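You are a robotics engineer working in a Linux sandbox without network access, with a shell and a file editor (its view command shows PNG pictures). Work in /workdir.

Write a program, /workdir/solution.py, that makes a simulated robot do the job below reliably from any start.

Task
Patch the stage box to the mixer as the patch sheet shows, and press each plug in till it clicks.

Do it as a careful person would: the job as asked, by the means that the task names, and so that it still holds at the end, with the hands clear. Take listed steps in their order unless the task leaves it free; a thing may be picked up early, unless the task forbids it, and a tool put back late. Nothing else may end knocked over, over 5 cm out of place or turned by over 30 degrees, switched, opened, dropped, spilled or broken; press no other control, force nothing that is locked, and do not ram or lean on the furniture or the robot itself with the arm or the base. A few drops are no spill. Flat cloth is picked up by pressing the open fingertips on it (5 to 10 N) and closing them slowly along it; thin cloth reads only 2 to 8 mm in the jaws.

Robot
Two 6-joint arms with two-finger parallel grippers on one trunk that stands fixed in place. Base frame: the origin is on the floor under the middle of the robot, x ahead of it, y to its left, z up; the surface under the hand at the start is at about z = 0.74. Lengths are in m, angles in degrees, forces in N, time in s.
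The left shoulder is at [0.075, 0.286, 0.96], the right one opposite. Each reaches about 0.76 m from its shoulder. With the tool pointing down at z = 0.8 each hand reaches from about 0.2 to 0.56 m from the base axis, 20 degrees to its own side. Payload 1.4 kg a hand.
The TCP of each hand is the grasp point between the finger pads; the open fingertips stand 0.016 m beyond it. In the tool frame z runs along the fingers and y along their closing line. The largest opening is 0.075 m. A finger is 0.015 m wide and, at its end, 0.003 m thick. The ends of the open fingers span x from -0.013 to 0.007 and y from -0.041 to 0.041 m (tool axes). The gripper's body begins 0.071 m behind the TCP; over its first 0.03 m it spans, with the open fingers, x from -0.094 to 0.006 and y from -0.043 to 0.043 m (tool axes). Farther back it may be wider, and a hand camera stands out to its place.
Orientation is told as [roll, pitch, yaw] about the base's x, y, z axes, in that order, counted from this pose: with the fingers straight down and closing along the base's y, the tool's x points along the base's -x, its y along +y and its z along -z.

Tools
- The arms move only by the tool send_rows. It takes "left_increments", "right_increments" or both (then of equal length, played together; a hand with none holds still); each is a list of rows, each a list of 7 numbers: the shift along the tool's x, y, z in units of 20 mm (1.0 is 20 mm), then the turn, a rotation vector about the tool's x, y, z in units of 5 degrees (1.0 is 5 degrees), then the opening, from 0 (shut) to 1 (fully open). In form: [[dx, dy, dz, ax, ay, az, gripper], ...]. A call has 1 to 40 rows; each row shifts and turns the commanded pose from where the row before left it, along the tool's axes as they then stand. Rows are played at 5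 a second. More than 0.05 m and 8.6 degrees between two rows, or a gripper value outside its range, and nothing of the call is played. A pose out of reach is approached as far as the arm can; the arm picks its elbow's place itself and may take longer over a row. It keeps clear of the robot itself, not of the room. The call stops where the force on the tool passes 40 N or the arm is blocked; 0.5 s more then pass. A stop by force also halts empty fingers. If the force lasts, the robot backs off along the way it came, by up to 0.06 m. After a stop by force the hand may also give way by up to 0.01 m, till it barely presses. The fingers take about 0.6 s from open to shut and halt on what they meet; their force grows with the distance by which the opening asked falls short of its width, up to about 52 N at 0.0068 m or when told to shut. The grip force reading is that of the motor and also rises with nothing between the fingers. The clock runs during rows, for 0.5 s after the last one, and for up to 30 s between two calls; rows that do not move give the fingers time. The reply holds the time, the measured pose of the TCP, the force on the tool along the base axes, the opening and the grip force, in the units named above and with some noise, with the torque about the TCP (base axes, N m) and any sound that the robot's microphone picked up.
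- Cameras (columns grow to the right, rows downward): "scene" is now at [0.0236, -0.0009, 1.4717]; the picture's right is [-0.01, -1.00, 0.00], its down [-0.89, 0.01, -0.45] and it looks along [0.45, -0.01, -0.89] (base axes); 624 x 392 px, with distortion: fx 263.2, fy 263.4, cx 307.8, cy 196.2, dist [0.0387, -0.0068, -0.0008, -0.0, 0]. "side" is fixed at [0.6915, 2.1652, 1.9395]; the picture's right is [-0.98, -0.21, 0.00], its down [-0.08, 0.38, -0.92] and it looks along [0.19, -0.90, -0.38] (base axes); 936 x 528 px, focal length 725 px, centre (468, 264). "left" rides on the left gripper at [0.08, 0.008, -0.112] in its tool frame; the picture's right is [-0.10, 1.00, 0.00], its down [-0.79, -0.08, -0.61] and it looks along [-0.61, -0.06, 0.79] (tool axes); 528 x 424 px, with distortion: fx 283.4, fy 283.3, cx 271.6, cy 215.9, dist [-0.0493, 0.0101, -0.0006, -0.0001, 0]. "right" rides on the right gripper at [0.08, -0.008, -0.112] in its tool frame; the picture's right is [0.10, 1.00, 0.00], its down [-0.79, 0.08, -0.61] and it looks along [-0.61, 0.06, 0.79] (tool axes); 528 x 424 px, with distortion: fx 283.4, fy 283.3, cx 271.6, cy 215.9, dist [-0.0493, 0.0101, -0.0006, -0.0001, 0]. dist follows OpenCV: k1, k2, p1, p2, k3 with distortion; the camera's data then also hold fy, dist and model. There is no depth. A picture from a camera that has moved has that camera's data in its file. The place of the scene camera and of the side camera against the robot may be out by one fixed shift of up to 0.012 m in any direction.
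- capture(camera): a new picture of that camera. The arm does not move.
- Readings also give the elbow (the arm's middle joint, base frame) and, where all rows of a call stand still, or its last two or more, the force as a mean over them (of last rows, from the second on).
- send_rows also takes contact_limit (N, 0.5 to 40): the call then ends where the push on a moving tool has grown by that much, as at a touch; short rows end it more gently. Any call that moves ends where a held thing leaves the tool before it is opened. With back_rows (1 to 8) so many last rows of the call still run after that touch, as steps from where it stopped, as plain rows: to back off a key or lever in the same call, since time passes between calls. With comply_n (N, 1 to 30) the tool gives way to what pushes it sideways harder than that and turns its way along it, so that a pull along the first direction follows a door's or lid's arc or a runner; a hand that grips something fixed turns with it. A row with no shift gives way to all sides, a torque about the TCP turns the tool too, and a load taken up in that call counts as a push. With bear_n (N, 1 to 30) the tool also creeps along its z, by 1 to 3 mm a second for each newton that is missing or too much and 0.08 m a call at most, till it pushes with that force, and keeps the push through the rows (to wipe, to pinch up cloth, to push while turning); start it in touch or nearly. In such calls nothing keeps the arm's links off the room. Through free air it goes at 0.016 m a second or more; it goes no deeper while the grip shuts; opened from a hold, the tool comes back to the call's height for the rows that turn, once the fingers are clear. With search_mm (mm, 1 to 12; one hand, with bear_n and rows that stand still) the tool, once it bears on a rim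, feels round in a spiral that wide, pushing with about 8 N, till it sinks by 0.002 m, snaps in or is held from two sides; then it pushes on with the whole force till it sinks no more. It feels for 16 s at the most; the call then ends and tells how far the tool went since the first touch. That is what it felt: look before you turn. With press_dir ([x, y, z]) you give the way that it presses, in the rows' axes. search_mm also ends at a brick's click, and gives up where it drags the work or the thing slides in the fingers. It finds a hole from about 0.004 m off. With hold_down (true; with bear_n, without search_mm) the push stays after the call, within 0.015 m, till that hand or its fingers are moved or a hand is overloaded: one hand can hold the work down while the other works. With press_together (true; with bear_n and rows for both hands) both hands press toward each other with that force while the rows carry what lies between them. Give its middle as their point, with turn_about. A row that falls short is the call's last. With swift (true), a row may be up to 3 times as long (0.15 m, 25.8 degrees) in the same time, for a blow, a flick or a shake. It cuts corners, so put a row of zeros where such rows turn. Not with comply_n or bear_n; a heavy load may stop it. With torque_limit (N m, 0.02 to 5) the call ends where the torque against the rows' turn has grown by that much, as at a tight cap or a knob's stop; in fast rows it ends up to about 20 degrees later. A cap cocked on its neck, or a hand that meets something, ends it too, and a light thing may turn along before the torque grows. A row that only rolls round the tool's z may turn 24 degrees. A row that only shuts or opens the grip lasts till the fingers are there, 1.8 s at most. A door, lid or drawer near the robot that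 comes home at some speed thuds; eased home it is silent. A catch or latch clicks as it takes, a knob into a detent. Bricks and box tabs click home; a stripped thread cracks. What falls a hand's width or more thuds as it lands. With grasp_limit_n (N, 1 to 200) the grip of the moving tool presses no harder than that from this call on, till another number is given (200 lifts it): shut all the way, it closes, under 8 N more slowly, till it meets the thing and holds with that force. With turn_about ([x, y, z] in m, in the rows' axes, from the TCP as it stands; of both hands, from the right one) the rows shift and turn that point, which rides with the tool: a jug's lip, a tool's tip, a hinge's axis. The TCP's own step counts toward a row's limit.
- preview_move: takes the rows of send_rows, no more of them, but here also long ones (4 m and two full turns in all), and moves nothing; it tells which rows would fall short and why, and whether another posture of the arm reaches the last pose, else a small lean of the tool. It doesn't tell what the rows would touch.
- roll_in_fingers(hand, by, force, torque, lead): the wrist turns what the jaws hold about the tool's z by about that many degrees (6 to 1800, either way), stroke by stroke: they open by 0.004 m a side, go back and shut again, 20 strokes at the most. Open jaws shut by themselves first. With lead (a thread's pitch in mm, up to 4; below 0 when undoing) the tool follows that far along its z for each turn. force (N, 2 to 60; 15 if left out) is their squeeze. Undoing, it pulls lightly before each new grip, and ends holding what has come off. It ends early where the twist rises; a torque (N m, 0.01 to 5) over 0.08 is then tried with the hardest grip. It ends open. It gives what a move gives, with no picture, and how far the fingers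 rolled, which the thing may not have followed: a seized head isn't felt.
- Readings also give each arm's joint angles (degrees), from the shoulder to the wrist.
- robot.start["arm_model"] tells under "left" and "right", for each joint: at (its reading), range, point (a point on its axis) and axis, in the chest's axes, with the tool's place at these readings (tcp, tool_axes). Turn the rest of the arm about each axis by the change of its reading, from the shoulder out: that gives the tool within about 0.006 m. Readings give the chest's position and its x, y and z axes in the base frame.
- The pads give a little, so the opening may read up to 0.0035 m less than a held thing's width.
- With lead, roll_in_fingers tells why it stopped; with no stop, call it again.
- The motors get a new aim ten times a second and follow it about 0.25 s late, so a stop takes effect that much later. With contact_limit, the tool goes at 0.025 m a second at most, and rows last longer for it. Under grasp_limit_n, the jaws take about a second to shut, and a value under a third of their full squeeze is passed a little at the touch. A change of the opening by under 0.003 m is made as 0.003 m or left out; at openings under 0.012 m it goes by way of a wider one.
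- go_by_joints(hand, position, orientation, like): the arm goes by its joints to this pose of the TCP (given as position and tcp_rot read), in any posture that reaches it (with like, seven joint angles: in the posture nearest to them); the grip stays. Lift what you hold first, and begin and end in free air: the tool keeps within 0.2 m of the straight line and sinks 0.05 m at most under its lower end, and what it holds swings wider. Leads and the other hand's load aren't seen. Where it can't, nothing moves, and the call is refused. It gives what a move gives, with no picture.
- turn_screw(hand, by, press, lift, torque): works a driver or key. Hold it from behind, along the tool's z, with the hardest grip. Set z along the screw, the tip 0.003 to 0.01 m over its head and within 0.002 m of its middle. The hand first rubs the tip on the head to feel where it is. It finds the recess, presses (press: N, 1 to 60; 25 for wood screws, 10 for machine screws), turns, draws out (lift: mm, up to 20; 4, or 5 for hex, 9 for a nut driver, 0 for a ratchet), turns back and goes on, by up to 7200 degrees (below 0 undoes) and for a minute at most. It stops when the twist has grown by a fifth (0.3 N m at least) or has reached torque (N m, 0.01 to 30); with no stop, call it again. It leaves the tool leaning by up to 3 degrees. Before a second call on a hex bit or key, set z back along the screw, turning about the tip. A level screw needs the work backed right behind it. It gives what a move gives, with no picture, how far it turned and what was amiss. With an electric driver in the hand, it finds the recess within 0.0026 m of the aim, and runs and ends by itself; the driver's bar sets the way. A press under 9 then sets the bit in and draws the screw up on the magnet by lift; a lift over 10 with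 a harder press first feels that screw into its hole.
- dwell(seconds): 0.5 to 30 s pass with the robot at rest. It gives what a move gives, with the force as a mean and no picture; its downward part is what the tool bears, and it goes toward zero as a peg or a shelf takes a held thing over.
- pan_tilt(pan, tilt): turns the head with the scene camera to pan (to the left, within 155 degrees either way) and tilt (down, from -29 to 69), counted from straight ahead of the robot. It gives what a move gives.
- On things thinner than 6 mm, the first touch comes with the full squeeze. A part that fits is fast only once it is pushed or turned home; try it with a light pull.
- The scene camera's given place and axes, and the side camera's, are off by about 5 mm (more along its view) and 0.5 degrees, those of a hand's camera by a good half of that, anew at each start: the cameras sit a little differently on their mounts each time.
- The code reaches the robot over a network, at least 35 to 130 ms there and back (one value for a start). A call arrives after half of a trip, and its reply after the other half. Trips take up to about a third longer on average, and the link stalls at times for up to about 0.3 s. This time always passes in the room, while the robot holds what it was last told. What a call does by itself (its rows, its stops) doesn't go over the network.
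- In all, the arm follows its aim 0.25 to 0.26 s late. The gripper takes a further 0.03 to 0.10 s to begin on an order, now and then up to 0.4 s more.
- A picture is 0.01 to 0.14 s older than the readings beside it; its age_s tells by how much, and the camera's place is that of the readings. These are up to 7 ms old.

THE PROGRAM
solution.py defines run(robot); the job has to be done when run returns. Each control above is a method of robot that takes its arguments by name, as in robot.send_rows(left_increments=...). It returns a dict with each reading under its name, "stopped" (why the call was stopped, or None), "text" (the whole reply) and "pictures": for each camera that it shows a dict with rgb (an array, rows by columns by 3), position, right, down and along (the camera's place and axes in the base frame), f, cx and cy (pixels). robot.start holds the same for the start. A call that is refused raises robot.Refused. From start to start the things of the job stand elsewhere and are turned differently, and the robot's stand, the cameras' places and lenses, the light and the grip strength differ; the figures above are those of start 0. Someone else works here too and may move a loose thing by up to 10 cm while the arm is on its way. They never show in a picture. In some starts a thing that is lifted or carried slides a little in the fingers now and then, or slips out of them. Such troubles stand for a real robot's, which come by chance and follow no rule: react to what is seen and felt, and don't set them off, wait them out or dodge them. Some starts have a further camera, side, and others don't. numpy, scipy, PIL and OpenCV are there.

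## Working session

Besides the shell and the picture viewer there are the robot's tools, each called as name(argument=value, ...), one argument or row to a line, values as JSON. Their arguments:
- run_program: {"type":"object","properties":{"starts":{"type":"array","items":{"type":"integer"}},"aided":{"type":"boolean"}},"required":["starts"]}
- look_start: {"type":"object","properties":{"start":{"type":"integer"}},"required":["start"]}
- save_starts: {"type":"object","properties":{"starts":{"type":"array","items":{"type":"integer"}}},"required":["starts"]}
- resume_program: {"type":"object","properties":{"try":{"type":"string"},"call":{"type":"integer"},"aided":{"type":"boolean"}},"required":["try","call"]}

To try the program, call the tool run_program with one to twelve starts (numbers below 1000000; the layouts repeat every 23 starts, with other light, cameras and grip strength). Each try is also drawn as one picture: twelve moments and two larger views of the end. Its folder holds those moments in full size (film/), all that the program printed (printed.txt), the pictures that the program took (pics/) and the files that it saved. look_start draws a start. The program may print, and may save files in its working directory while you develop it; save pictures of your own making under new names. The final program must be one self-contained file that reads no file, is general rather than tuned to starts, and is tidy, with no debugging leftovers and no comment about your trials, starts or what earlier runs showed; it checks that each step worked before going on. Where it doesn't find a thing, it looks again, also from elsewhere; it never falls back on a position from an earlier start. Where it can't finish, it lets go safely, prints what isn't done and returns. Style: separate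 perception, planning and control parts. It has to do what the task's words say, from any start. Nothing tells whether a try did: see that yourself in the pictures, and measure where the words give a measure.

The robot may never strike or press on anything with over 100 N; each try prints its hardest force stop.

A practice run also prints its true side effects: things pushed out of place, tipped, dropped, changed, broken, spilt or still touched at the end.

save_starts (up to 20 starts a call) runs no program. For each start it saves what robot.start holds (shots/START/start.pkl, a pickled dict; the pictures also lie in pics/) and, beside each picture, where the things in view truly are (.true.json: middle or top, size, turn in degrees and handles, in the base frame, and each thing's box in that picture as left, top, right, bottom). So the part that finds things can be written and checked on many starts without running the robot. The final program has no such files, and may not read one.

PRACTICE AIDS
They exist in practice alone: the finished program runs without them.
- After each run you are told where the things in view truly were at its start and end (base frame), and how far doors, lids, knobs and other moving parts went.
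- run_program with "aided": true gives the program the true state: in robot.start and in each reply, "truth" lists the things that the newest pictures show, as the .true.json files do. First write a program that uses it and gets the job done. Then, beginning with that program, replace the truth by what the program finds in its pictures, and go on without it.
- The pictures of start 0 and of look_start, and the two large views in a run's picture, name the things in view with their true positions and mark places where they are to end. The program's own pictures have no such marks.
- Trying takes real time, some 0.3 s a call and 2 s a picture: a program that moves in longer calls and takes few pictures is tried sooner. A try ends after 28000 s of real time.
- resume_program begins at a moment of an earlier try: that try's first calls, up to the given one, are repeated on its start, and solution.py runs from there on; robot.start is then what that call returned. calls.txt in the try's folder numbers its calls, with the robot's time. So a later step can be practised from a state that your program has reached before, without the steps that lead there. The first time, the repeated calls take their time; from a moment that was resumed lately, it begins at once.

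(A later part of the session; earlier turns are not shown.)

```bash
cd /workdir && cat src/65_grasps.py src/70_control.py
```

```text
# ======================================================================================================================
# Planning: grasps, hand-overs and insertions
# ======================================================================================================================
# A grasp is the tool's pose in the plug's frame. A plug goes in from a grasp of its rear with the camera facing the
# stripe. Two hands fit on one plug only if one has its rear and the other its front, so they take turns at the ends.

FRONT, REAR = 7 * MM, 35 * MM
PICK_SHAPES = [(FRONT, (90, 102, 114, 125, 135), (38, 29, 24)), (REAR, (60, 72, 85, 100), (38, 29, 24))]
CRAMPED_PICK_SHAPES = [(-1 * MM, (75, 90, 105), (29, 24)), (21 * MM, (75, 95), (29, 24)), (42 * MM, (70, 90), (29, 24)),
                       (TAIL + 8 * MM, (70, 90, 110), (26, 15)), (TAIL + 20 * MM, (70, 90, 110), (30, 20))]
MOVING_ASIDE = 6
TAKING_OPENING, LEAVING_OPENING, BACK_OFF = 44 * MM, 32 * MM, 50 * MM


def grasp_pose(along, lean, bearing, depth=10 * MM):
    """The fingers cross the plug's axis `along` it and reach `depth` past it. They lean from the way the nose points
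    by `lean` (below 0: with the camera toward the cord) and come from `bearing` round the axis, counted from the stripe."""
    rotation = turn((bearing + np.pi * (lean < 0)) * Z) @ turn((np.pi - lean) * Y)
    crossing = np.array([1.5 * MM, 0, FINGERTIP - (depth - 5.5 * MM * abs(np.cos(lean))) / abs(np.sin(lean))])
    return frame(rotation, along * Z - rotation @ crossing)


def holds_rear(grasp):
    return apply(grasp, 8 * MM * Z)[2] > (FRONT + REAR) / 2


def holds_cord(grasp):
    return apply(grasp, 8 * MM * Z)[2] > TAIL


def stands_in(pose, socket):
    """Whether a plug at a pose stands in a socket, home or not."""
    return separation(pose, socket)[0] < 0.02 and pose[2, 2] > np.cos(15 * DEG)


REAR_GRASPS = np.array([grasp_pose(REAR, lean * DEG, bearing * DEG) for lean in (32, 45)
                        for bearing in (0, 15, -15, 30, -30, 45, -45, 75, -75, 110, -110, 145, -145, 180)])
FRONT_GRASPS = np.array([grasp_pose(FRONT, lean * DEG, bearing * DEG) for lean in (-100, -120, -140)
                         for bearing in range(0, 360, 30)])


def meeting_poses(count=14000):
    """Poses of a plug in the air between the hands."""
    random = np.random.default_rng(0)
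    return frame(Rotation.random(count, random).as_matrix(), random.uniform((0.3, -0.26, 0.92), (0.48, 0.26, 1.05), (count, 3)))


def posture_cost(hand, tools):
    """How awkward tool poses are: near a joint limit, near the trunk or low; infinite out of reach."""
    margin = solve_joints(hand, tools)[1]
    camera, wrist = apply(tools, CAMERA_MOUNT[hand][:3, 3]), apply(tools, -TCP_FROM_WRIST)
    lowest = np.minimum(camera[..., 2], wrist[..., 2] - 0.04)
    cost = (0.5 * ramp(margin, 35 * DEG, 8 * DEG) + ramp(np.minimum(camera[..., 0], wrist[..., 0]), 0.2, 0.15)
            + 0.5 * ramp(lowest, 0.93, 0.85))
    return np.where(margin > 8 * DEG, cost, np.inf)


def grasps_gap(giver, held, grasps):
    """The least distance between the two grippers while each of the grasps takes over from the one held."""
    taker, gaps = OTHER[giver], []
    for back, away, openings in ((0, 0, (HELD_OPENING, TAKING_OPENING)), (0.025, 0, (HELD_OPENING, TAKING_OPENING)),
                                 (0, 0, (LEAVING_OPENING, HELD_OPENING)), (0, 0.025, (LEAVING_OPENING, HELD_OPENING))):
        relative = shift(z=away) @ inverse(held) @ grasps @ shift(z=-back)
        for hand, pose, opening, others in ((giver, relative, *openings), (taker, inverse(relative), *openings[::-1])):
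            gaps.append(gripper_gap(hand, opening, apply(pose, gripper_points(OTHER[hand], round(others / MM)))).min(1))
    return np.min(gaps, 0)


class GraspPlanner:
    """Finds the cheapest way, through hand-overs, from a grasp of a plug to its socket."""

    MEETINGS = meeting_poses()
    known_costs, known_gaps = {}, {}

    def __init__(self, room, socket, leash, setbacks):
        """After setbacks the choices get a random part, so that what has failed is not simply tried again."""
        self.room, self.socket, self.leash = room, socket, leash
        self.random, self.doubt = np.random.default_rng(setbacks), min(0.5 * setbacks, 2.5)
        self.place_costs = self.place_cost(self.MEETINGS)
        self.values = {}

    def whim(self):
        return self.random.uniform(0, self.doubt)

    def place_cost(self, poses):
        to_leash = self.leash.point - apply(poses, TAIL * Z)
        lead = np.linalg.norm(to_leash, axis=-1) + 0.03 * (1 - (unit(to_leash) * poses[..., :3, 2]).sum(-1))
        return (ramp(self.leash.length - lead, 0.08, 0.01) + ramp(self.leash.length - lead, 0, -0.015)
                + 0.3 * (1 - poses[..., 0, 2]) + 0.15 * separation(poses, self.socket)[1])

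    def insertion_cost(self, hand, grasp):
        """Infinite where the plug cannot be put in, and seen going in, from this grasp."""
        camera = apply(grasp, CAMERA_MOUNT[hand][:3, 3])
        bearing = np.arctan2(-camera[1], -camera[0])
        if abs(bearing) > 58 * DEG or not 0.035 < camera[2] < 0.135 or not holds_rear(grasp):
            return np.inf
        joints, margins = solve_joints(hand, np.array([shift(z=-3 * MM), shift(z=0.045)]) @ self.socket @ grasp)
        if margins.min() < 4 * DEG:
            return np.inf
        gap = self.room.gap(Posture(hand, joints, LEAVING_OPENING)).min()
        if gap < 2 * MM:
            return np.inf
        to_cords = self.room.gap_to_cords(apply(self.socket, np.outer((1, 0.8, 0.6), camera)))
        return (ramp(margins.min(), 25 * DEG, 4 * DEG) + ramp(gap, 12 * MM, 2 * MM) + 0.6 * ramp(abs(bearing), 0, 50 * DEG)
                + 1.5 * ramp(to_cords[0], 0.07, 0.025) + ramp(to_cords.min(), 0.04, 0.01))

    def meeting_costs(self, hand, grasp, remember):
        key = hand, grasp.tobytes()
        costs = self.known_costs.get(key)
        if costs is None:
            costs = posture_cost(hand, self.MEETINGS @ grasp).astype(np.float32)
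        if remember:
            self.known_costs[key] = costs
        return costs

    def hand_overs(self, giver, held, depth, remember=False):
        """The grasps that can take over from the one held, each with the cost from here to the socket, best first."""
        taker, grasps = OTHER[giver], FRONT_GRASPS if holds_rear(held) else REAR_GRASPS
        onward = np.array([self.value(taker, grasp, depth - 1, True) for grasp in grasps])
        if not np.isfinite(onward).any():
            return []
        key = giver, held.tobytes()
        gaps = self.known_gaps[key] if key in self.known_gaps else grasps_gap(giver, held, grasps)
        if remember:
            self.known_gaps[key] = gaps
        giving = self.meeting_costs(giver, held, remember) + self.place_costs
        options = [(1 + rest + ramp(gap, 10 * MM, 3 * MM) + (giving + self.meeting_costs(taker, grasp, True)).min(), grasp)
                   for grasp, gap, rest in zip(grasps, gaps, onward) if gap > 3 * MM and rest < np.inf]
        return sorted((option for option in options if option[0] < np.inf), key=lambda option: option[0])

    def value(self, hand, grasp, depth=3, remember=False):
        """The cost from a grasp to the socket, with at most so many hand-overs."""
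        key = hand, grasp.tobytes(), depth
        if key not in self.values:
            cost = self.insertion_cost(hand, grasp) if depth < 2 else self.value(hand, grasp, depth - 2, remember)
            if depth > 0 and cost > 2.5 + 1.5 * (depth > 1) and holds_rear(grasp) == (depth % 2 == 0):
                cost = min([cost] + [option[0] for option in self.hand_overs(hand, grasp, depth, remember)[:1]])
            self.values[key] = cost
        return self.values[key]

    def cost_to_go(self, hand, grasp):
        return self.value(hand, grasp, 2 if holds_rear(grasp) else 3)

    def meeting(self, giver, held, grasp, near=None):
        """The best pose of the plug for a hand-over (rather near the given one), and its cost."""
        taker = OTHER[giver]

        def costs_of(poses):
            costs = posture_cost(giver, poses @ held) + posture_cost(taker, poses @ grasp) + self.place_cost(poses)
            costs += 0.3 * (posture_cost(giver, poses @ held @ shift(z=-BACK_OFF)) + posture_cost(taker, poses @ grasp @ shift(z=-BACK_OFF)))
            if near is not None:
                distance, angle = separation(near, poses)
                costs += 3 * distance + 0.3 * angle
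            return costs

        def checked(poses, count):
            costs = costs_of(poses)
            order = [k for k in np.argsort(costs)[:count] if costs[k] < np.inf]
            poses, costs = poses[order], costs[order]
            for back in (0, BACK_OFF) if order else ():
                giving, taking = (Posture(hand, solve_joints(hand, poses @ tool @ shift(z=-back))[0], TAKING_OPENING)
                                  for hand, tool in ((giver, held), (taker, grasp)))
                links = np.linalg.norm(giving.balls[:, :, None] - taking.balls[:, None], axis=-1).min((1, 2)) - 0.085
                gap = np.min([links, self.room.gap(giving), self.room.gap(taking), giving.gap_to_points(taking.balls, taking.radii),
                              taking.gap_to_points(giving.balls, giving.radii)], 0)
                costs = costs + np.where(gap > 0.012, 0.5 * ramp(gap, 0.04, 0.012), np.inf)
                costs += 3 * (self.room.depth_in_cords(giving) + self.room.depth_in_cords(taking))
            order = np.argsort(costs)
            return poses[order], costs[order]

        poses, costs = checked(self.MEETINGS if near is None else np.concatenate([near[None], self.MEETINGS]), 60)
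        for size in (1.0, 0.6, 0.3):
            if len(poses):
                seeds = np.repeat(poses[:6], 150, 0)
                steps = self.random.normal(0, size, (len(seeds), 6)) * ([0.025] * 3 + [0.2] * 3)
                steps[::150] = 0
                poses, costs = checked(seeds @ step_pose(steps), 50)
        return (poses[0], costs[0]) if len(poses) else (None, np.inf)

    def next_hand_over(self, giver, held, near=None):
        """The other hand's grasp and the plug's pose for the next hand-over."""
        best, least = None, np.inf
        options = self.hand_overs(giver, held, 2 if holds_rear(held) else 3)
        giving = self.meeting_costs(giver, held, False) + self.place_costs
        for number, (cost, grasp) in enumerate(options[:12]):
            if number >= 4 and best is not None:
                break
            pose, meeting_cost = self.meeting(giver, held, grasp, near)
            cost += self.whim() + meeting_cost - (giving + self.meeting_costs(OTHER[giver], grasp, True)).min()
            if cost < least:
                best, least = (grasp, pose), cost
        if best is None:
            raise Trouble("no way to pass the plug to the other hand")
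        return best

    def picks(self, pose, neighbours, failed):
        """Ways to pick up a plug at a pose, as (cost, hand, grasp, opening), best first. `neighbours` are points in
        other plugs that lie about, and `failed` are grasps that did not work. Where the plug lies cramped it may be
        taken anywhere, even by its cord, to be moved aside first."""
        if stands_in(pose, self.socket):
            return sorted(((self.insertion_cost(hand, grasp) + self.whim(), hand, grasp, LEAVING_OPENING) for hand in HANDS
                           for grasp in REAR_GRASPS if self.insertion_cost(hand, grasp) < np.inf), key=lambda option: option[0])
        ranked = []
        for shapes in (PICK_SHAPES, CRAMPED_PICK_SHAPES):
            if ranked and ranked[0][0] < 5.5:
                break
            options = sorted((option for shape in shapes for option in self.picks_of_shape(pose, neighbours, *shape)),
                             key=lambda option: option[0])
            for cost, hand, grasp, opening in options:
                if cost < (ranked[0][0] - 1 if ranked else np.inf):
                    cost += sum(2.5 * np.exp(-(np.linalg.norm(grasp[:3, 3] - other[:3, 3]) / 0.01) ** 2) for other in failed)
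                    cost += MOVING_ASIDE + 1 if holds_cord(grasp) else min(self.cost_to_go(hand, grasp), MOVING_ASIDE)
                    ranked = sorted(ranked + [(cost, hand, grasp, opening)], key=lambda option: option[0])
        return ranked

    def picks_of_shape(self, pose, neighbours, along, leans, openings):
        up, lying, crossing = np.arctan2(-pose[2, 1], -pose[2, 0]), abs(pose[2, 2]) < 0.3, apply(pose, along * Z)
        room_below = crossing[2] - self.room.ground(crossing) - 1.0 * MM
        leans, tilts = (a.ravel() * DEG for a in np.meshgrid(np.outer(leans, (1, -1)), (0, 13, -13, 25, -25) if lying
                                                              else (0, 30, -30, 60, -60, 90, -90)))
        grasps = np.array([grasp_pose(along, lean, up + tilt, np.clip(room_below - 0.012 * abs(np.sin(tilt)), 5 * MM, 0.01))
                           for lean, tilt in zip(leans, tilts)])
        tools = np.stack([pose @ grasps, pose @ grasps @ shift(z=-0.022), pose @ grasps @ shift(z=-BACK_OFF),
                          shift(z=0.06) @ pose @ grasps])
        for hand in HANDS:
            joints, margins = solve_joints(hand, tools)
            usable = np.flatnonzero(margins.min(0) > 4 * DEG)
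            if len(usable):
                crowding = np.array([self.crowding(Posture(hand, joints[:3, usable].reshape(-1, 6), opening * MM), neighbours)
                                     .reshape(3, -1).max(0) + 0.4 * rank ** 2 for rank, opening in enumerate(openings)])
                costs = (crowding.min(0) + ramp(margins[:, usable].min(0), 15 * DEG, 4 * DEG)
                         + np.abs(tilts[usable]) * (3 if lying else 0.5) + 1.5 * ramp(np.abs(leans[usable]), 110 * DEG, 160 * DEG))
                for k, cost, rank in zip(usable, costs, crowding.argmin(0)):
                    yield cost + self.whim(), hand, grasps[k], openings[rank] * MM

    def crowding(self, posture, neighbours):
        """The cost of how near an arm, down at the table, comes to other things."""
        gap = np.minimum(self.room.gap(posture), self.room.height(posture, tips=False))
        to_plugs = posture.gap_to_points(neighbours, PLUG_RADIUS) if len(neighbours) else 1
        return np.where(gap > -1 * MM, ramp(gap, 0.01, 1 * MM) + np.minimum(1.5 * ramp(to_plugs, 5 * MM, 1 * MM), 14), np.inf)

    def way_aside(self, pose, neighbours):
        """A level shift that takes a plug to a nearby open place on the table."""
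        ways = (np.arange(0.04, 0.3, 0.02)[:, None, None] * ring(np.arange(24) * 15 * DEG)).reshape(-1, 3)
        spines = apply(pose, PLUG_SPINE) * (1, 1, 0) + (self.room.calibration.table() + PLUG_RADIUS) * Z + ways[:, None]
        costs = (4 * np.linalg.norm(ways, axis=1) + 3 * ramp(self.room.gap_to_panels(spines).min(1), 0.07, 0.03)
                 + ramp(self.leash.length - np.linalg.norm(spines[:, -1] - self.leash.point, axis=1), 0.07, 0.02)
                 + 5 * ramp(np.abs(apply(inverse(self.room.calibration.panel("mixer")), spines)[..., 0] + 0.04).max(1), 0.09, 0.13))
        if len(neighbours):
            costs += 2 * ramp(np.linalg.norm(spines[:, :, None] - neighbours, axis=-1).min((1, 2)), 0.06, 0.03)
        return ways[costs.argmin()]

    def resting_place(self, hand, held, now, neighbours):
        """A pose beside the mixer at which the plug can be let go, lying or with its nose on the table."""
        count, table = 3000, self.room.calibration.table()
        slopes = self.random.uniform(0, 50 * DEG, count)
        spots = self.random.uniform((-0.1, 0.21, 0), (0.05, 0.33, 0), (count, 3))
        spots[::2, 1] *= -1
        spots = apply(self.room.calibration.panel("mixer"), spots)
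        spots[:, 2] = table + 3 * MM + PLUG_RADIUS * np.cos(slopes) + 0.045 * np.sin(slopes)
        poses = (lying_poses(spots, self.random.uniform(-np.pi, np.pi, count), slopes)
                 @ frame(turn(-np.arctan2(held[1, 2], held[0, 2]) * Z)))
        joints, margins = solve_joints(hand, np.stack([poses @ held, poses @ held @ shift(z=-BACK_OFF)]))
        distance, angle = separation(now, poses)
        costs = self.place_cost(poses) + ramp(margins.min(0), 20 * DEG, 5 * DEG) + slopes + 3 * distance + 0.2 * angle
        if len(neighbours):
            costs += ramp(np.linalg.norm(spots[:, None] - neighbours, axis=-1).min(1), 0.07, 0.04)
        for k in np.argsort(costs)[:300]:
            if margins[:, k].min() > 4 * DEG and self.crowding(Posture(hand, joints[:, k], LEAVING_OPENING), neighbours).max() < 1:
                return poses[k]
        raise Trouble("no place to put the plug down")


# ======================================================================================================================
# Control
# ======================================================================================================================

ROW_UNITS = np.r_[[20 * MM] * 3, [5 * DEG] * 3]
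JOINT_FRICTION = np.array([0.16, 0.3, 0.14, 0.18, 0.22, 0.16]) * DEG
JOINT_STIFFNESS = np.array([80, 80, 80, 10, 10, 10])
PLUG_WIDTHS = (15 * MM, 22 * MM)


class Arms:
    """Moves the arms and takes their pictures. Joints and poses are the true ones, as far as the calibration knows.

    The robot takes steps from its last commanded pose, so that pose (the aim) is kept track of. Each joint's aim leads
    its goal by what friction will hold it back.
    """

    def __init__(self, robot, calibration):
        self.robot, self.calibration, self.reading = robot, calibration, robot.start
        self.aims = {hand: self._read_pose(hand) for hand in HANDS}
        self.leads = {hand: np.zeros(6) for hand in HANDS}
        self.grips = {hand: FULL_OPENING for hand in HANDS}
        self.popped = False

    def _read_pose(self, hand):
        return frame(tool_rotation(*self.reading[f"{hand}_tcp_rot"]), self.reading[f"{hand}_position"])

    def _read_joints(self, hand):
        return solve_joints(hand, self._read_pose(hand))[0]

    def joints(self, hand):
        return self.calibration.true_joints(hand, self._read_joints(hand))

    def tool(self, hand):
        return forward(hand, self.joints(hand))

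    def opening(self, hand):
        return max(self.reading[f"{hand}_gripper_width"], 0.0)

    def force(self, hand):
        return np.array(self.reading[f"{hand}_contact_force"])

    def holds_plug(self, hand):
        return self.grips[hand] == 0 and PLUG_WIDTHS[0] < self.opening(hand) < PLUG_WIDTHS[1]

    def heard(self, *sounds):
        lines = [line for line in self.reading["text"].splitlines() if line.startswith("heard")]
        return any(sound in line for line in lines for sound in sounds)

    def picture(self, hand):
        picture = Picture(self.robot.capture(camera=hand)["pictures"][hand])
        picture.hand, picture.read = hand, solve_joints(hand, picture.pose @ inverse(CAMERA_MOUNT[hand]))[0]
        return self.place(picture)

    def place(self, picture):
        """Sets the camera and the grippers of the newest picture where the calibration puts them."""
        hand, other = picture.hand, OTHER[picture.hand]
        picture.tool = forward(hand, self.calibration.true_joints(hand, picture.read))
        picture.pose = picture.tool @ self.calibration.mount(hand)
        picture.grippers = [(hand, picture.tool, self.opening(hand)), (other, self.tool(other), self.opening(other))]
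        return picture

    def _send(self, hand, aims, **options):
        """Leads the aim through some poses and rests on the last. Returns whether the call ran to its end."""
        poses = [self.aims[hand]]
        for aim in aims:
            distance, angle = separation(poses[-1], aim)
            poses += list(straight_path(poses[-1], aim, 1 + int(max(distance / 0.048, angle / (8.3 * DEG)))))
        steps = step_between(np.array(poses), np.array(poses[1:] + poses[-1:]))
        rows = [[*map(float, step / ROW_UNITS), self.grips[hand] / FULL_OPENING] for step in steps]
        try:
            self.reading = self.robot.send_rows(**{f"{hand}_increments": rows}, **options)
        except self.robot.Refused as refusal:
            raise Trouble(f"the {hand} arm refused a move: {refusal}") from refusal
        self.aims[hand], self.popped = poses[-1], self.popped or self.heard("pop")
        if self.reading["stopped"]:
            self._take_up_aim(hand)
        return not self.reading["stopped"]

    def _take_up_aim(self, hand):
        self.aims[hand] = forward(hand, self._read_joints(hand) + self.leads[hand])

    def grip(self, hand, opening):
        """Sets the fingers; 0 shuts them with their full force."""
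        if opening != self.grips[hand]:
            self.grips[hand] = opening
            self._send(hand, [self.aims[hand]] * 2)

    def follow(self, hand, path, pace=1.0, stride=30, **options):
        """Goes along closely spaced joint angles, checking after each stride of rows. Returns whether the arm got to
        their end; where something holds it back, it gives way by a few rows."""
        read = np.vstack([self._read_joints(hand), self.calibration.read_joints(hand, path)])
        distance, angle = separation(*(forward(hand, part) for part in (read[:-1], read[1:])))
        progress = np.r_[0, np.cumsum(np.maximum(distance / 0.032, angle / (6 * DEG)))] / pace
        marks = np.linspace(0, progress[-1], int(progress[-1]) + 2)
        read = np.stack([np.interp(marks, progress, column) for column in read.T], 1)
        for start in range(0, len(read) - 1, stride):
            part, aims = read[start:start + stride + 1], [self.aims[hand]]
            for before, joints in zip(part, part[1:]):
                self.leads[hand] = np.clip(self.leads[hand] + 3 * (joints - before), -JOINT_FRICTION, JOINT_FRICTION)
                aims.append(forward(hand, joints + self.leads[hand]))
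            if not self._send(hand, aims[1:], **options):
                return False
            miss = step_between(forward(hand, part[-1]), self._read_pose(hand))
            if np.linalg.norm(miss[:3]) > 15 * MM:
                self._send(hand, aims[-2:-5:-1])
                self._take_up_aim(hand)
                return False
            self.aims[hand] = aims[-1] @ step_pose(0.35 * miss)
        return True

    def travel(self, hand, corners):
        """Goes through joint angles; with a plug in the hand slowly and in short strides, as its cord may catch."""
        corners = [self.joints(hand), *corners]
        path = np.vstack([joint_line(a, b, DEG) for a, b in zip(corners, corners[1:])])
        if not (self.follow(hand, path, 0.7, 3) if self.holds_plug(hand) else self.follow(hand, path)):
            raise Trouble(f"the {hand} arm was held up on its way")

    def move(self, hand, goal, pace=0.5, **options):
        """Takes the tool straight to a pose, or as far as it reaches. Returns whether it got there."""
        path, margins = solve_joints(hand, straight_path(self.tool(hand), goal, 20))
        reached = np.cumprod(margins > min(0, margins[0] - 0.2 * DEG)).astype(bool)
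        return reached.any() and self.follow(hand, path[reached], pace, **options) and reached.all()

    def settle(self, hand, goal, tolerance, point=np.zeros(3), way=Z, tries=5):
        """Goes to a pose and corrects till a point of the tool is that near its place across the given way."""
        for _ in range(tries):
            if not self.move(hand, goal):
                raise Trouble(f"the {hand} hand did not get to its place")
            miss = apply(inverse(goal) @ self.tool(hand), point) - point
            if np.linalg.norm(np.cross(miss, way)) < tolerance and abs(miss @ way) < 2 * tolerance:
                break

    def push(self, hand, pose, point, force):
        """Aims the soft joints so that the tool, standing at a pose, pushes with a force through one of its points."""
        joints = self.calibration.read_joints(hand, solve_joints(hand, pose)[0])
        points = apply(forward(hand, joints + 1e-5 * np.eye(7, 6, -1)), point)
        loaded = np.clip(joints + (points[1:] - points[0]) @ force / 1e-5 / JOINT_STIFFNESS, JOINT_LOW, JOINT_HIGH)
        self.leads[hand] = np.zeros(6)
        self._send(hand, forward(hand, joint_line(solve_joints(hand, self.aims[hand])[0], loaded, 1.5 * DEG)))
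```

```bash
cd /workdir && sed -n 1,330p src/80_job.py
```

```text
# ======================================================================================================================
# The job
# ======================================================================================================================

PARKING = {hand: solve_joints(hand, frame(tool_rotation(0, -10, 0), (0.27, 0.4 * SIDE[hand], 1.02)))[0] for hand in HANDS}
CALIBRATION_VIEWS = [(0.26, (0, -5, 0)), (0.21, (-20, -30, -25)), (0.22, (15, 10, -70)), (0.22, (-15, 5, 35)),
                     (0.2, (10, -40, 10))]
END_ON, STEEP, RAISED = 22 * DEG, 0.62, 4 * MM
SOCKET_TRIES = [(0, None), (0, None), (2 * MM, 18 * MM * X), (-2 * MM, 14 * MM * Y), (4 * MM, None), (-4 * MM, None)]
SIDES = np.arange(36) * 10 * DEG


class Plug:
    """One end of a lead: its socket, its last known pose, and the odds of its stripe being on each side of that pose."""

    def __init__(self, colour, kind, socket_name):
        self.colour, self.kind, self.panel = colour, kind, PANEL_OF[kind]
        self.index = SOCKET_NAMES[self.panel].index(socket_name)
        self.pose, self.odds, self.partner = None, np.ones(len(SIDES)), None
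        self.setbacks, self.failed_grasps = 0, []

    def __str__(self):
        return f"{self.colour} {self.kind} plug"

    def socket(self, calibration):
        return socket_pose(calibration.panel(self.panel), self.index)

    def middle(self):
        return apply(self.pose, 22 * MM * Z)

    def mismatch(self, fit):
        """Below 0 where a fit of the lead's colour looks like this end rather than the other."""
        looks = np.nan_to_num(fit.front - SILVER) * (10 if self.kind == "female" else -10)
        near = self.pose is not None and np.linalg.norm(fit.pose[:3, 3] - self.pose[:3, 3]) < 0.015
        return max(looks, -1.5) - 0.7 * near + 2 * (1 - fit.share)

    def note(self, fit, picture, afresh=False):
        """Takes in a fit. Where it shows no stripe, the pose is rolled to where the stripe most likely is."""
        self.pose = fit.pose
        if fit.with_stripe:
            self.odds = np.where(SIDES == 0, 1, 0.002)
            return
        outward = -ring(SIDES)
        points = STRIPE_RADIUS * outward[:, None] + np.linspace(*STRIPE, 6)[:, None] * Z
        shown = picture.shows(apply(fit.pose, points.reshape(-1, 3))).reshape(len(SIDES), -1).mean(1)
        shown *= np.clip((outward @ unit(apply(inverse(fit.pose), picture.pose[:3, 3]) - points.mean((0, 1))) - 0.3) / 0.3, 0, 1)
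        odds = (1 if afresh else self.odds) * (1 - 0.97 * shown ** 2)
        best = (np.exp(3 * np.cos(SIDES - SIDES[:, None])) @ odds).argmax()
        self.pose, self.odds = fit.pose @ frame(turn(SIDES[best] * Z)), np.roll(odds, -best)


class Job:
    """Carries out the patch, one plug after the other."""

    def __init__(self, robot):
        self.calibration = Calibration()
        self.arms = Arms(robot, self.calibration)
        self.room = Room(self.calibration)
        self.plugs, self.random = [], np.random.default_rng(0)
        self.hand = self.held = self.leash = None

    # ---- getting about

    def posture(self, hand):
        return Posture(hand, self.arms.joints(hand), self.arms.opening(hand), self.held if hand == self.hand else None)

    def travel(self, hand, joints, opening=None):
        """Goes to joint angles by a free way; the fingers are set first."""
        if np.abs(joints - self.arms.joints(hand)).max() < 1.5 * DEG and opening is None:
            return
        if opening is not None:
            self.arms.grip(hand, opening)
        load = (self.held, self.leash) if hand == self.hand else ()
        route = plan_route(self.room, hand, self.arms.joints(hand), joints, self.arms.opening(hand), self.posture(OTHER[hand]), *load)
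        self.arms.travel(hand, route)

    def travel_to(self, hand, pose, opening=None):
        joints, margin = solve_joints(hand, pose)
        if margin < 0.5 * DEG:
            raise Trouble(f"the {hand} hand cannot reach its place")
        self.travel(hand, joints, opening)

    def park(self, hand):
        self.travel(hand, PARKING[hand])

    def view(self, hand, target, distance, orientation, opening=None):
        """A picture of a point, with the tool about at an orientation that is given as for the left hand."""
        self.park(OTHER[hand])
        rotation = tool_rotation(*np.multiply(orientation, (SIDE[hand], 1, SIDE[hand])))
        joints, cost = plan_view(self.room, hand, np.asarray(target), distance, rotation, self.posture(OTHER[hand]))
        if cost == np.inf:
            raise Trouble(f"the {hand} hand cannot look there")
        self.travel(hand, joints, opening)
        return self.arms.picture(hand)

    def look_down(self, target, distance, wobble=0.0):
        """A picture from above, by the nearer hand or by the one that holds a plug."""
        hand = self.hand or HANDS[int(target[1] < self.mixer_row()[1] / 2)]
        out = target - arm_base(hand)
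        orientation = (0, 8, SIDE[hand] * np.arctan2(out[1], out[0]) / DEG) + self.random.normal(0, wobble, 3) * (1, 1, 2)
        return self.view(hand, target, distance, orientation, None if self.hand else FULL_OPENING)

    def sweep(self, hints, spread, count):
        """Yields pictures that cover more and more of the table, beginning round the hinted points."""
        points = box_corners(np.arange(0.17, 0.68, 0.03), np.arange(-0.75, 0.75, 0.03), [self.calibration.table() + 0.01])
        points = points[self.room.sheet.gap(points) > 0]
        odds = (1 + (np.linalg.norm((points[:, None] - hints)[..., :2], axis=-1).min(1) / spread) ** 2) ** -2.0
        nearness = np.exp(-((points[:, None] - points) ** 2).sum(-1) / 0.07 ** 2)
        for _ in range(count):
            aim = (nearness @ odds).argmax()
            odds *= 1 - 0.7 * nearness[aim]
            try:
                picture = self.look_down(points[aim], 0.3)
            except Trouble:
                continue
            yield picture
            seen = np.all([picture.shows(points + 0.03 * way) for way in (X, -X, Y, -Y)], 0)
            odds *= 1 - 0.98 * (seen & (unit(picture.pose[:3, 3] - points)[:, 2] > STEEP))

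    # ---- the panels

    def mixer_row(self):
        """The middle of the mixer's sockets, as far as it is known yet."""
        for name, behind in zip(PANELS, (0, 0.12)):
            if name in self.calibration.place_of:
                return apply(self.calibration.panel(name), -behind * X)
        return np.array([0.4, -0.05, NOMINAL_TABLE + PANEL_HEIGHT])

    def sight_panels(self, picture, names=PANELS, leeway=0.01):
        """Looks for panels anywhere in a picture. Returns whether all were found."""
        fits = {name: find_panel(picture, name, self.calibration.table() + PANEL_HEIGHT) for name in names}
        for name, fit in fits.items():
            if fit is not None:
                moved = name not in self.calibration.place_of or separation(self.calibration.panel(name), fit.pose)[0] > leeway
                self.calibration.add_sight(picture.hand, picture.read, picture.pose, name, fit, moved)
        if any(fits.values()):
            self.calibration.solve()
        return all(fits.values())

    def calibrate(self):
        """Shows the panels to each hand's camera from several sides."""
        for hand in HANDS:
            pictures = []
            for distance, orientation in CALIBRATION_VIEWS * 3:
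                lost = len(pictures) > 0 and len(self.calibration.sights[hand]) < len(pictures)
                target = self.mixer_row() + (0.02, 0.02 * SIDE[hand], 0) + lost * self.random.uniform(-1, 1, 3) * (0.06, 0.15, 0)
                try:
                    pictures.append(self.view(hand, target, distance + 0.05 * lost, orientation, FULL_OPENING))
                except Trouble:
                    continue
                self.sight_panels(pictures[-1], leeway=0.045 if len(self.calibration.sights[hand]) < 5 else 0.02)
                if len(self.calibration.place_of) == len(PANELS):
                    self.room.keep_off_sheet()
                    if len(pictures) >= len(CALIBRATION_VIEWS) and len(self.calibration.sights[hand]) >= 6:
                        break
            else:
                raise Trouble(f"the {hand} hand's camera does not find the mixer and the stage box")
            self.calibration.mount_fits[hand] = fit_mount(hand, pictures)
            self.calibration.solve()

    def find_panel_again(self, name):
        for wobble in (0, 10, 15, 20):
            target = apply(self.calibration.panel(name), -0.02 * X) + self.random.normal(0, wobble * 2 * MM, 3) * (1, 1, 0)
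            with suppress(Trouble):
                if self.sight_panels(self.look_down(target, 0.25, wobble), [name], leeway=3 * MM):
                    return

    def panels_in_place(self, picture):
        """Checks the panels that a picture shows enough of, and looks for any that is not where it was."""
        for name in PANELS:
            fit = fit_panel(picture, name, self.calibration.panel(name), 5 * MM, 2 * DEG)
            steep = unit(picture.pose[:3, 3] - fit.pose[:3, 3])[2] > 0.5
            if steep and fit.expected > 60 and (fit.share < 0.35 or separation(self.calibration.panel(name), fit.pose)[0] > 0.012):
                self.find_panel_again(name)

    # ---- the sheet

    def read_sheet(self):
        """Looks at the sheet till each of its cells has read the same twice, and lists the plugs that it calls for."""
        readings = {(row, column): [] for row in range(len(ROW_X)) for column in COLUMN_Y}
        target, sheet = apply(self.calibration.panel("stage box"), (0.2, 0, 0.07)), None
        for number in range(16):
            wobble = self.random.normal(0, min(number / 3, 1), 3)
            try:
                picture = self.view(HANDS[(number + 1) % 2], target + wobble * (0, 0.03 if sheet is not None else 0.1, 0.02),
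                                    0.38, (0, -46, 0) + 6 * wobble, FULL_OPENING)
            except Trouble:
                continue
            pose = find_sheet(picture, self.calibration.table())
            if pose is None:
                continue
            sheet = pose
            self.room.keep_off_sheet(sheet)
            for cell, texts in readings.items():
                texts += filter(None, [read_cell(picture, sheet, *cell)])
            unsure = unsure_cells(readings)
            if not unsure:
                break
            target = apply(sheet, np.mean([(ROW_X[row], 0.6 * COLUMN_Y[column], 0) for row, column in unsure], 0))
        else:
            raise Trouble("the patch sheet cannot be read")
        for row in range(len(ROW_X)):
            ends = [Plug(readings[row, "lead"][-1], kind, readings[row, PANEL_OF[kind]][-1]) for kind in KINDS]
            ends[0].partner, ends[1].partner = ends[::-1]
            self.plugs += ends

    # ---- finding plugs

    def loose_plugs(self):
        return [plug for plug in self.plugs if plug not in self.room.seated]

    def scan(self, picture, colours, near=None):
        """Notes the loose plugs of some colours that a picture shows (within 0.15 of a point), and returns them."""
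        found, table, eye = [], self.calibration.table(), picture.pose[:3, 3]

        def worth_trying(spot):
            ray = picture.rays([spot])[0]
            return (-ray[2] > STEEP and all(np.linalg.norm(np.cross(band - eye, ray)) > 0.015 for band in seated)
                    and (near is None or np.linalg.norm(np.cross(near - eye, ray)) < 0.15))

        for colour in colours:
            seated = [apply(plug.socket(self.calibration), AT_BAND[:3, 3]) for plug in self.room.seated if plug.colour == colour]
            ends = [plug for plug in self.loose_plugs() if plug.colour == colour]
            fits = find_plugs(picture, colour, table, worth_trying) if ends else []
            for plug, fit in sorted(((plug, fit) for plug in ends for fit in fits), key=lambda pair: pair[0].mismatch(pair[1])):
                if plug not in found and fit in fits and plug.mismatch(fit) < (0 if len(ends) == 2 else 1.3):
                    plug.note(fit, picture, afresh=True)
                    found.append(plug)
                    fits.remove(fit)
        return found

    def survey(self):
        beside_mixer = apply(self.calibration.panel("mixer"), [(-0.07, y, 0) for y in (-0.29, 0.26, 0.4)])
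        for picture in self.sweep(beside_mixer, 0.15, 8):
            self.scan(picture, {plug.colour for plug in self.plugs if plug.pose is None})
            if all(plug.pose is not None for plug in self.plugs):
                break

    def look_closely(self, plug):
        """Looks where a plug is thought to lie, and at what lies round it. Returns whether it is there."""
        target = plug.middle()
        target[2] = min(target[2], self.room.ground(target) + 0.03)
        try:
            picture = self.look_down(target, 0.22, min(6 * plug.setbacks, 15))
        except Trouble:
            return False
        found = self.scan(picture, HUES, target)
        self.panels_in_place(picture)
        return plug in found and np.linalg.norm(plug.middle() - target) < 0.06

    def look_into_sockets(self, plugs, views=2):
        """Looks for plugs of one panel in their sockets. Returns how far above home each that is there stands."""
        name, heights = plugs[0].panel, {}
        for number in range(views):
            unseen = [plug for plug in plugs if plug not in heights]
            if not unseen:
                break
            target = np.mean([apply(plug.socket(self.calibration), 0.015 * Z) for plug in unseen], 0)
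            hand = HANDS[(int(target[1] < self.mixer_row()[1] / 2) + number) % 2]
            try:
                picture = self.view(hand, target, 0.21, (0, -20, 0) + self.random.normal(0, 4 * number, 3), FULL_OPENING)
            except Trouble:
                continue
            panel = fit_panel(picture, name, self.calibration.panel(name), 5 * MM, 0.7 * DEG)
            if panel.share < 0.4:
                self.find_panel_again(name)
                continue
            for plug in unseen:
                home = socket_pose(panel.pose, plug.index) @ shift(z=NOSE_LENGTH[plug.kind] - HOME_DEPTH[plug.kind])
                fit = fit_plug(picture, plug.colour, plug.kind, home, springs((MM, MM, 5 * MM), 2 * DEG), with_nose=False)
                if fit.good() or fit.share > 0.55 and fit.count > 20:
                    heights[plug], plug.pose = step_between(home, fit.pose)[2], fit.pose
        return heights

    def locate(self, plug):
        """Ends with the plug's pose known from a close look."""
        if plug.pose is not None and separation(plug.pose, plug.socket(self.calibration))[0] < 0.04:
            height = self.look_into_sockets([plug]).get(plug, np.inf)
            self.room.seated += [plug] * int(height < RAISED)
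            if height < np.inf:
                return
        for _ in range(2):
            before = plug.pose
            if before is not None and self.look_closely(plug):
                return
            if plug.pose is before:
                break
        hints = [end.middle() for end in (plug, plug.partner) if end.pose is not None] or [self.mixer_row()]
        for picture in self.sweep(np.array(hints[:1]), 0.1 + 0.04 * plug.setbacks, 10):
            if plug in self.scan(picture, [plug.colour]) and self.look_closely(plug):
                return
        raise Trouble(f"the {plug} is nowhere to be seen")

    def refit(self, plug, picture, shifts, turns, about=AT_BAND, with_nose=True):
        """Follows a plug into a new picture; returns its pose with the roll it had, or None if it is not there."""
        before = plug.pose
        if abs(unit(picture.pose[:3, 3] - plug.middle()) @ before[:3, 2]) > np.cos(END_ON):
            return before
        fit = fit_plug(picture, plug.colour, plug.kind, before, springs(shifts, turns, about), with_nose)
        if not fit.good():
            return None
        plug.note(fit, picture)
        return unrolled(fit.pose, before)

    # ---- handling a plug

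    def trailed(self, plug, point):
        """Where a plug's tail will be once the other end of its cord has been taken to a point."""
        tail = apply(plug.pose, TAIL * Z)
        slack = np.sqrt(max((CORD_LENGTH - 0.06) ** 2 - (point[2] - tail[2]) ** 2, 0.01))
        way = (point - tail) * (1, 1, 0)
        return tail + unit(way) * max(np.linalg.norm(way) - slack, 0)

    def planner(self, plug):
        partner, socket = plug.partner, plug.socket(self.calibration)
        if partner in self.room.seated:
            point, spare = apply(partner.socket(self.calibration), TAIL * Z), 0.09 + 0.015 * min(plug.setbacks, 4)
        else:
            point, spare = self.trailed(plug if partner.pose is None else partner, apply(socket, (TAIL + 0.03) * Z)), 0.05
        self.leash = Leash(point, CORD_LENGTH - spare)
        return GraspPlanner(self.room, socket, self.leash, plug.setbacks)

    def neighbours(self, plug):
        others = [other for other in self.loose_plugs() if other is not plug and other.pose is not None]
        return np.array([apply(other.pose, PLUG_SPINE) for other in others]).reshape(-1, 3)

    def check_grip(self, plug):
        if not self.arms.holds_plug(self.hand):
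            raise Trouble(f"the {plug} is not in the {self.hand} hand")
```

```bash
cd /workdir && sed -n 331,640p src/80_job.py
```

```text
    def study_grasp(self, plug, picture=None, with_nose=True):
        """Sees how the plug sits in the hand that holds it. Returns whether it was seen."""
        self.check_grip(plug)
        picture = picture or self.arms.picture(self.hand)
        plug.pose = picture.tool @ inverse(self.held)
        across = unit(self.held[:3, 1] * (1, 1, 0))
        pinch = frame(np.c_[np.cross(across, Z), across, Z], self.held[2, 3] * Z)
        seen = any(self.refit(plug, picture, (give * MM, 1 * MM, give * MM), (2 * DEG, 2.4 * give * DEG, 10 * DEG), pinch,
                              with_nose) is not None for give in (2.5, 7))
        self.held = inverse(plug.pose) @ picture.tool
        return seen

    def close_in(self, plug, hand, pose, grasp, tolerance):
        """From the backed-off pose, takes the open fingers round a plug, looking once more on the way, and shuts them."""
        self.arms.settle(hand, pose @ grasp @ shift(z=-22 * MM), 2 * MM, tries=2)
        seen = self.refit(plug, self.arms.picture(hand), 2 * MM, (2 * DEG, 2 * DEG, 10 * DEG))
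        if seen is None:
            raise Trouble(f"the {plug} is no longer before the {hand} hand")
        self.arms.settle(hand, unrolled(seen, pose) @ grasp, tolerance, tries=3)
        self.arms.grip(hand, 0)

    def let_go(self, hand):
        if hand == self.hand:
            self.hand = self.held = None
        self.arms.grip(hand, max(self.arms.grips[hand], LEAVING_OPENING))
        self.arms.move(hand, self.arms.tool(hand) @ shift(z=-BACK_OFF))

    def pull_aside(self, plug, hand, way):
        """Lifts a plug by its pinched cord and lays it down again, nose first, a level shift away."""
        start, tail = self.arms.tool(hand), unit(plug.pose[:3, 2] * (1, 1, 0))
        down = way + (self.calibration.table() + PLUG_RADIUS + 5 * MM - apply(plug.pose, TAIL * Z)[2]) * Z
        high = (self.calibration.table() + 0.13 - start[2, 3]) * Z
        for offset in (high, high + way - 0.05 * tail, down + 0.06 * Z - 0.05 * tail, down):
            self.arms.move(hand, frame(position=offset) @ start)
        plug.pose = frame(position=down) @ plug.pose
        self.let_go(hand)

    def pick(self, plug):
        self.locate(plug)
        if plug in self.room.seated:
            return
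        planner, neighbours = self.planner(plug), self.neighbours(plug)
        options = planner.picks(plug.pose, neighbours, plug.failed_grasps)
        if not options:
            raise Trouble(f"no hand can take the {plug} where it lies")
        _, hand, grasp, opening = options[0]
        self.park(OTHER[hand])
        self.travel_to(hand, plug.pose @ grasp @ shift(z=-BACK_OFF), opening)
        plug.failed_grasps.append(grasp)
        pose = self.refit(plug, self.arms.picture(hand), 4 * MM, (4 * DEG, 4 * DEG, 15 * DEG))
        if pose is None:
            raise Trouble(f"the {plug} is no longer where it was")
        self.close_in(plug, hand, pose, grasp, 1.2 * MM)
        if holds_cord(grasp):
            return self.pull_aside(plug, hand, planner.way_aside(plug.pose, neighbours))
        self.hand, self.held = hand, inverse(plug.pose) @ self.arms.tool(hand)
        self.check_grip(plug)
        if not stands_in(pose, planner.socket):
            self.arms.move(hand, shift(z=0.06) @ self.arms.tool(hand))
        self.study_grasp(plug)
        plug.failed_grasps.clear()

    def put_down(self, plug):
        hand = self.hand
        now = self.arms.tool(hand) @ inverse(self.held)
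        pose = self.planner(plug).resting_place(hand, self.held, now, self.neighbours(plug))
        self.travel_to(hand, shift(z=0.03) @ pose @ self.held)
        self.arms.move(hand, pose @ self.held)
        plug.pose = pose
        self.let_go(hand)

    def hand_over(self, plug, planner):
        giver, taker, near = self.hand, OTHER[self.hand], None
        for _ in range(4):
            grasp, near = planner.next_hand_over(giver, self.held, near)
            self.park(taker)
            self.travel_to(giver, near @ self.held)
            self.study_grasp(plug)
            self.travel_to(taker, unrolled(plug.pose, near) @ grasp @ shift(z=-BACK_OFF), TAKING_OPENING)
            pose = self.refit(plug, self.arms.picture(taker), 5 * MM, (3 * DEG, 3 * DEG, 15 * DEG))
            if pose is None:
                raise Trouble(f"the {taker} hand does not see the {plug}")
            self.held, pose = inverse(plug.pose) @ pose @ self.held, unrolled(pose, near)
            roll = inverse(pose) @ plug.pose
            if planner.cost_to_go(taker, inverse(roll) @ grasp) < planner.cost_to_go(taker, grasp) + 0.8:
                break
            near = near @ roll
        self.close_in(plug, taker, pose, grasp, 1.2 * MM)
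        if not self.arms.holds_plug(taker):
            raise Trouble(f"the {taker} hand missed the {plug}")
        self.hand, self.held = taker, inverse(plug.pose) @ self.arms.tool(taker)
        self.let_go(giver)
        self.study_grasp(plug)

    # ---- plugging in

    def sight_socket(self, plug):
        """Sees the held plug and its socket in one picture. Returns the socket's pose and where the nose's tip is in it."""
        picture = self.arms.picture(self.hand)
        self.study_grasp(plug, picture, with_nose=False)
        tip, panel = apply(plug.pose, -NOSE_LENGTH[plug.kind] * Z), self.calibration.panel(plug.panel)
        fit = fit_panel(picture, plug.panel, panel, 3.5 * MM, 0.7 * DEG)
        if fit.share < 0.8 and stands_in(plug.pose, socket_pose(panel, plug.index)):
            under_tip = frame(position=tip + 2 * MM * Z - socket_pose(panel, plug.index)[:3, 3]) @ panel
            fit = max(fit, fit_panel(picture, plug.panel, under_tip, 3.5 * MM, 1.5 * DEG), key=lambda fit: fit.merit)
        if fit.share < 0.45 or fit.count < 30:
            raise PanelMoved(f"the {plug.panel} is not where it was")
        socket = socket_pose(fit.pose, plug.index)
        return socket, apply(inverse(socket), tip)

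    def hover(self, plug, socket, height):
        back, nose = inverse(self.held), NOSE_LENGTH[plug.kind]
        self.arms.settle(self.hand, socket @ shift(z=nose + height) @ self.held, 0.7 * MM, apply(back, -nose * Z), back[:3, 2], 7)

    def line_up(self, plug, aside):
        """Brings the nose just over its socket, or a little aside. Returns the pose of the place that it is over."""
        self.hover(plug, self.sight_socket(plug)[0], 8 * MM)
        socket = self.sight_socket(plug)[0]
        for _ in range(3):
            self.hover(plug, socket @ shift(*aside), 2.5 * MM)
            socket, tip = self.sight_socket(plug)
            if np.linalg.norm(tip[:2] - aside) < 1.3 * MM:
                break
        return socket @ shift(*aside)

    def wipe(self, plug, way):
        """Sweeps the nose over its socket, to push aside a cord that may lie across it."""
        socket = self.sight_socket(plug)[0] @ shift(z=NOSE_LENGTH[plug.kind])
        for along, height in ((1, 0.012), (1, 0.003), (-1, 0.003), (-1, 0.012)):
            self.arms.move(self.hand, socket @ shift(*(along * way + height * Z)) @ self.held, 0.3)

    def press(self, plug, socket, held, depth, force):
        """Presses the plug along its socket. Returns whether it clicked."""
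        nose = NOSE_LENGTH[plug.kind]
        self.arms.push(self.hand, socket @ shift(z=nose - depth) @ held, apply(inverse(held), -nose * Z), -force * Z)
        return self.arms.heard("snap", "click")

    def drive_home(self, plug, socket, held, clicked=False):
        """Presses ever harder on a plug whose nose has entered, till it clicks or the hand strays off the socket.
        Returns whether the plug is seen to be home."""
        nose = NOSE_LENGTH[plug.kind]
        for force in range(10, 41, 4):
            astray = step_between(socket, self.arms.tool(self.hand) @ inverse(held))
            if clicked or np.linalg.norm(astray[:2]) > 6 * MM or np.linalg.norm(astray[3:]) > 7 * DEG:
                break
            clicked = self.press(plug, socket, held, nose, force)
        self.press(plug, socket, held, nose, 0)
        return any(self.sight_socket(plug)[1][2] < 3 * MM - HOME_DEPTH[plug.kind] for _ in range(2))

    def try_socket(self, plug, aside):
        """Feels with light presses whether the nose enters, and if so drives it home. Returns whether it is home."""
        socket = self.line_up(plug, aside)
        nose, held, clicked, depths = NOSE_LENGTH[plug.kind], self.held, False, []
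        self.arms.move(self.hand, socket @ shift(z=nose - 1.5 * MM) @ held, 0.1)
        for force in (3, 8):
            clicked = clicked or self.press(plug, socket, held, 2 * MM, force)
            depths += [] if clicked else [-self.sight_socket(plug)[1][2]]
        if clicked or depths[1] > np.clip(depths[0] + 0.8 * MM, 0.5 * MM, 2.5 * MM):
            if self.drive_home(plug, socket, held, clicked):
                return True
        self.press(plug, socket, held, 0, 0)
        self.arms.move(self.hand, socket @ shift(z=nose + 0.01) @ held, 0.3)
        return False

    def find_way_in(self, plug):
        self.park(OTHER[self.hand])
        self.travel_to(self.hand, plug.socket(self.calibration) @ shift(z=NOSE_LENGTH[plug.kind] + 0.02) @ self.held)
        for aside, sweep in SOCKET_TRIES:
            if sweep is not None:
                self.wipe(plug, sweep)
            if self.try_socket(plug, aside * unit(self.held[:2, 2])):
                return
        raise Trouble(f"the {plug} does not go in")

    def insert(self, plug):
        hand, socket = self.hand, plug.socket(self.calibration)
        try:
            if not (stands_in(plug.pose, socket) and self.drive_home(plug, self.sight_socket(plug)[0], self.held)):
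                self.find_way_in(plug)
        except Trouble as trouble:
            tool = self.arms.tool(hand)
            if self.arms.holds_plug(hand) and separation(tool @ inverse(self.held), socket)[0] < 0.03:
                self.arms.move(hand, shift(z=0.03) @ tool, 0.3)
            if isinstance(trouble, PanelMoved):
                self.find_panel_again(plug.panel)
            raise
        self.room.seated.append(plug)
        if plug.partner.pose is not None and plug.partner not in self.room.seated:
            plug.partner.pose = frame(position=self.leash.point - apply(plug.partner.pose, TAIL * Z)) @ plug.partner.pose
        self.let_go(hand)

    # ---- the whole job

    def advance(self, plug):
        """Takes the next step toward a plug's socket."""
        if self.hand is None:
            return self.pick(plug)
        planner = self.planner(plug)
        cost_to_go = planner.cost_to_go(self.hand, self.held)
        if stands_in(plug.pose, planner.socket) or planner.insertion_cost(self.hand, self.held) < max(3.5, cost_to_go + 0.5):
            return self.insert(plug)
        if cost_to_go < np.inf:
            return self.hand_over(plug, planner)
        self.put_down(plug)

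    def recover(self, plug):
        """Draws back each hand that does not hold the plug."""
        if self.hand is not None:
            plug.pose = self.arms.tool(self.hand) @ inverse(self.held)
        for hand in HANDS:
            if hand != self.hand or not self.arms.holds_plug(hand):
                if self.arms.grips[hand] < FULL_OPENING and np.abs(self.arms.joints(hand) - PARKING[hand]).max() > 3 * DEG:
                    self.let_go(hand)

    def patch(self, plug):
        """Works on a plug till it is in, or till it lies on the table after some setbacks."""
        limit, in_hand = plug.setbacks + 3, 0
        for steps in range(40):
            if plug in self.room.seated or self.hand is None and (plug.setbacks >= limit or steps >= 12):
                return
            try:
                in_hand = 0 if self.hand is None else in_hand
                if self.hand and (in_hand % 4 == 3 or steps >= 16):
                    self.put_down(plug)
                else:
                    self.advance(plug)
            except Trouble as trouble:
                print(f"{plug}: {trouble}")
                plug.setbacks, in_hand = plug.setbacks + 1, in_hand + 1
                self.recover(plug)
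        raise Trouble(f"the {plug} can be neither plugged in nor put down")

    def awkwardness(self, plug):
        """The sort key for what to do next. A lead that is begun is finished, and the nearest leads come first, so that
        no cord is drawn over a plug that is still to be picked up."""
        cost = np.inf
        if plug.pose is not None:
            middle = np.mean([end.middle() for end in (plug, plug.partner) if end.pose is not None], 0)
            apart = np.linalg.norm(apply(plug.pose, PLUG_SPINE)[:, None] - self.neighbours(plug), axis=-1).min(0, initial=1)
            cost = 30 * np.linalg.norm(middle - self.mixer_row()) + ramp(apart, 0.05, 0.02).sum() + KINDS.index(plug.kind)
        return plug.setbacks // 6, plug.partner not in self.room.seated, plug.setbacks // 3, cost

    def patch_all(self):
        for _ in range(6 * len(self.plugs)):
            waiting = [plug for plug in self.loose_plugs() if plug.setbacks < 12]
            if waiting:
                self.patch(min(waiting, key=self.awkwardness))
            if self.arms.popped:
                self.inspect()

    def inspect(self):
        """Looks at all plugs that were put in. Those that stand raised count as loose again, and so do those that are
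        not to be seen after a plug was heard to pop out. Returns whether all are still home."""
        unseen, self.arms.popped, amiss = np.inf if self.arms.popped else 0, False, []
        for name in PANELS:
            plugs = [plug for plug in self.room.seated if plug.panel == name]
            heights = self.look_into_sockets(plugs, 4) if plugs else {}
            raised = [plug for plug in heights if heights[plug] > RAISED]
            heights.update(self.look_into_sockets(raised) if raised else {})
            amiss += [plug for plug in plugs if heights.get(plug, unseen) > RAISED]
        for plug in amiss:
            print(f"{plug}: not home in its socket")
            self.room.seated.remove(plug)
        return not amiss

    def work(self):
        self.calibrate()
        self.read_sheet()
        self.survey()
        for _ in range(3):
            self.patch_all()
            if self.inspect():
                break

    def withdraw(self):
        """Lets go, low over the table, of what a hand may still hold, and takes both hands out of the way."""
        if self.hand is not None:
            tool = self.arms.tool(self.hand)
            drop = max(tool[2, 3] - self.room.ground(tool[:3, 3]) - 0.04, 0)
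            self.arms.move(self.hand, shift(z=-drop) @ tool, contact_limit=15)
            self.let_go(self.hand)
        for hand in HANDS * 2:
            try:
                self.park(hand)
            except Trouble:
                self.arms.move(hand, shift(z=0.05) @ self.arms.tool(hand))


def run(robot):
    job = Job(robot)
    for step in (job.work, job.withdraw):
        try:
            step()
        except Trouble as trouble:
            print(f"Given up: {trouble}")
    undone = [f"the {plug} is not in {plug.panel} socket {SOCKET_NAMES[plug.panel][plug.index]}" for plug in job.loose_plugs()]
    if undone or not job.plugs:
        print("Not done:", "; ".join(undone) or "no lead is patched")
    else:
        print("All leads are patched as the sheet shows.")
```

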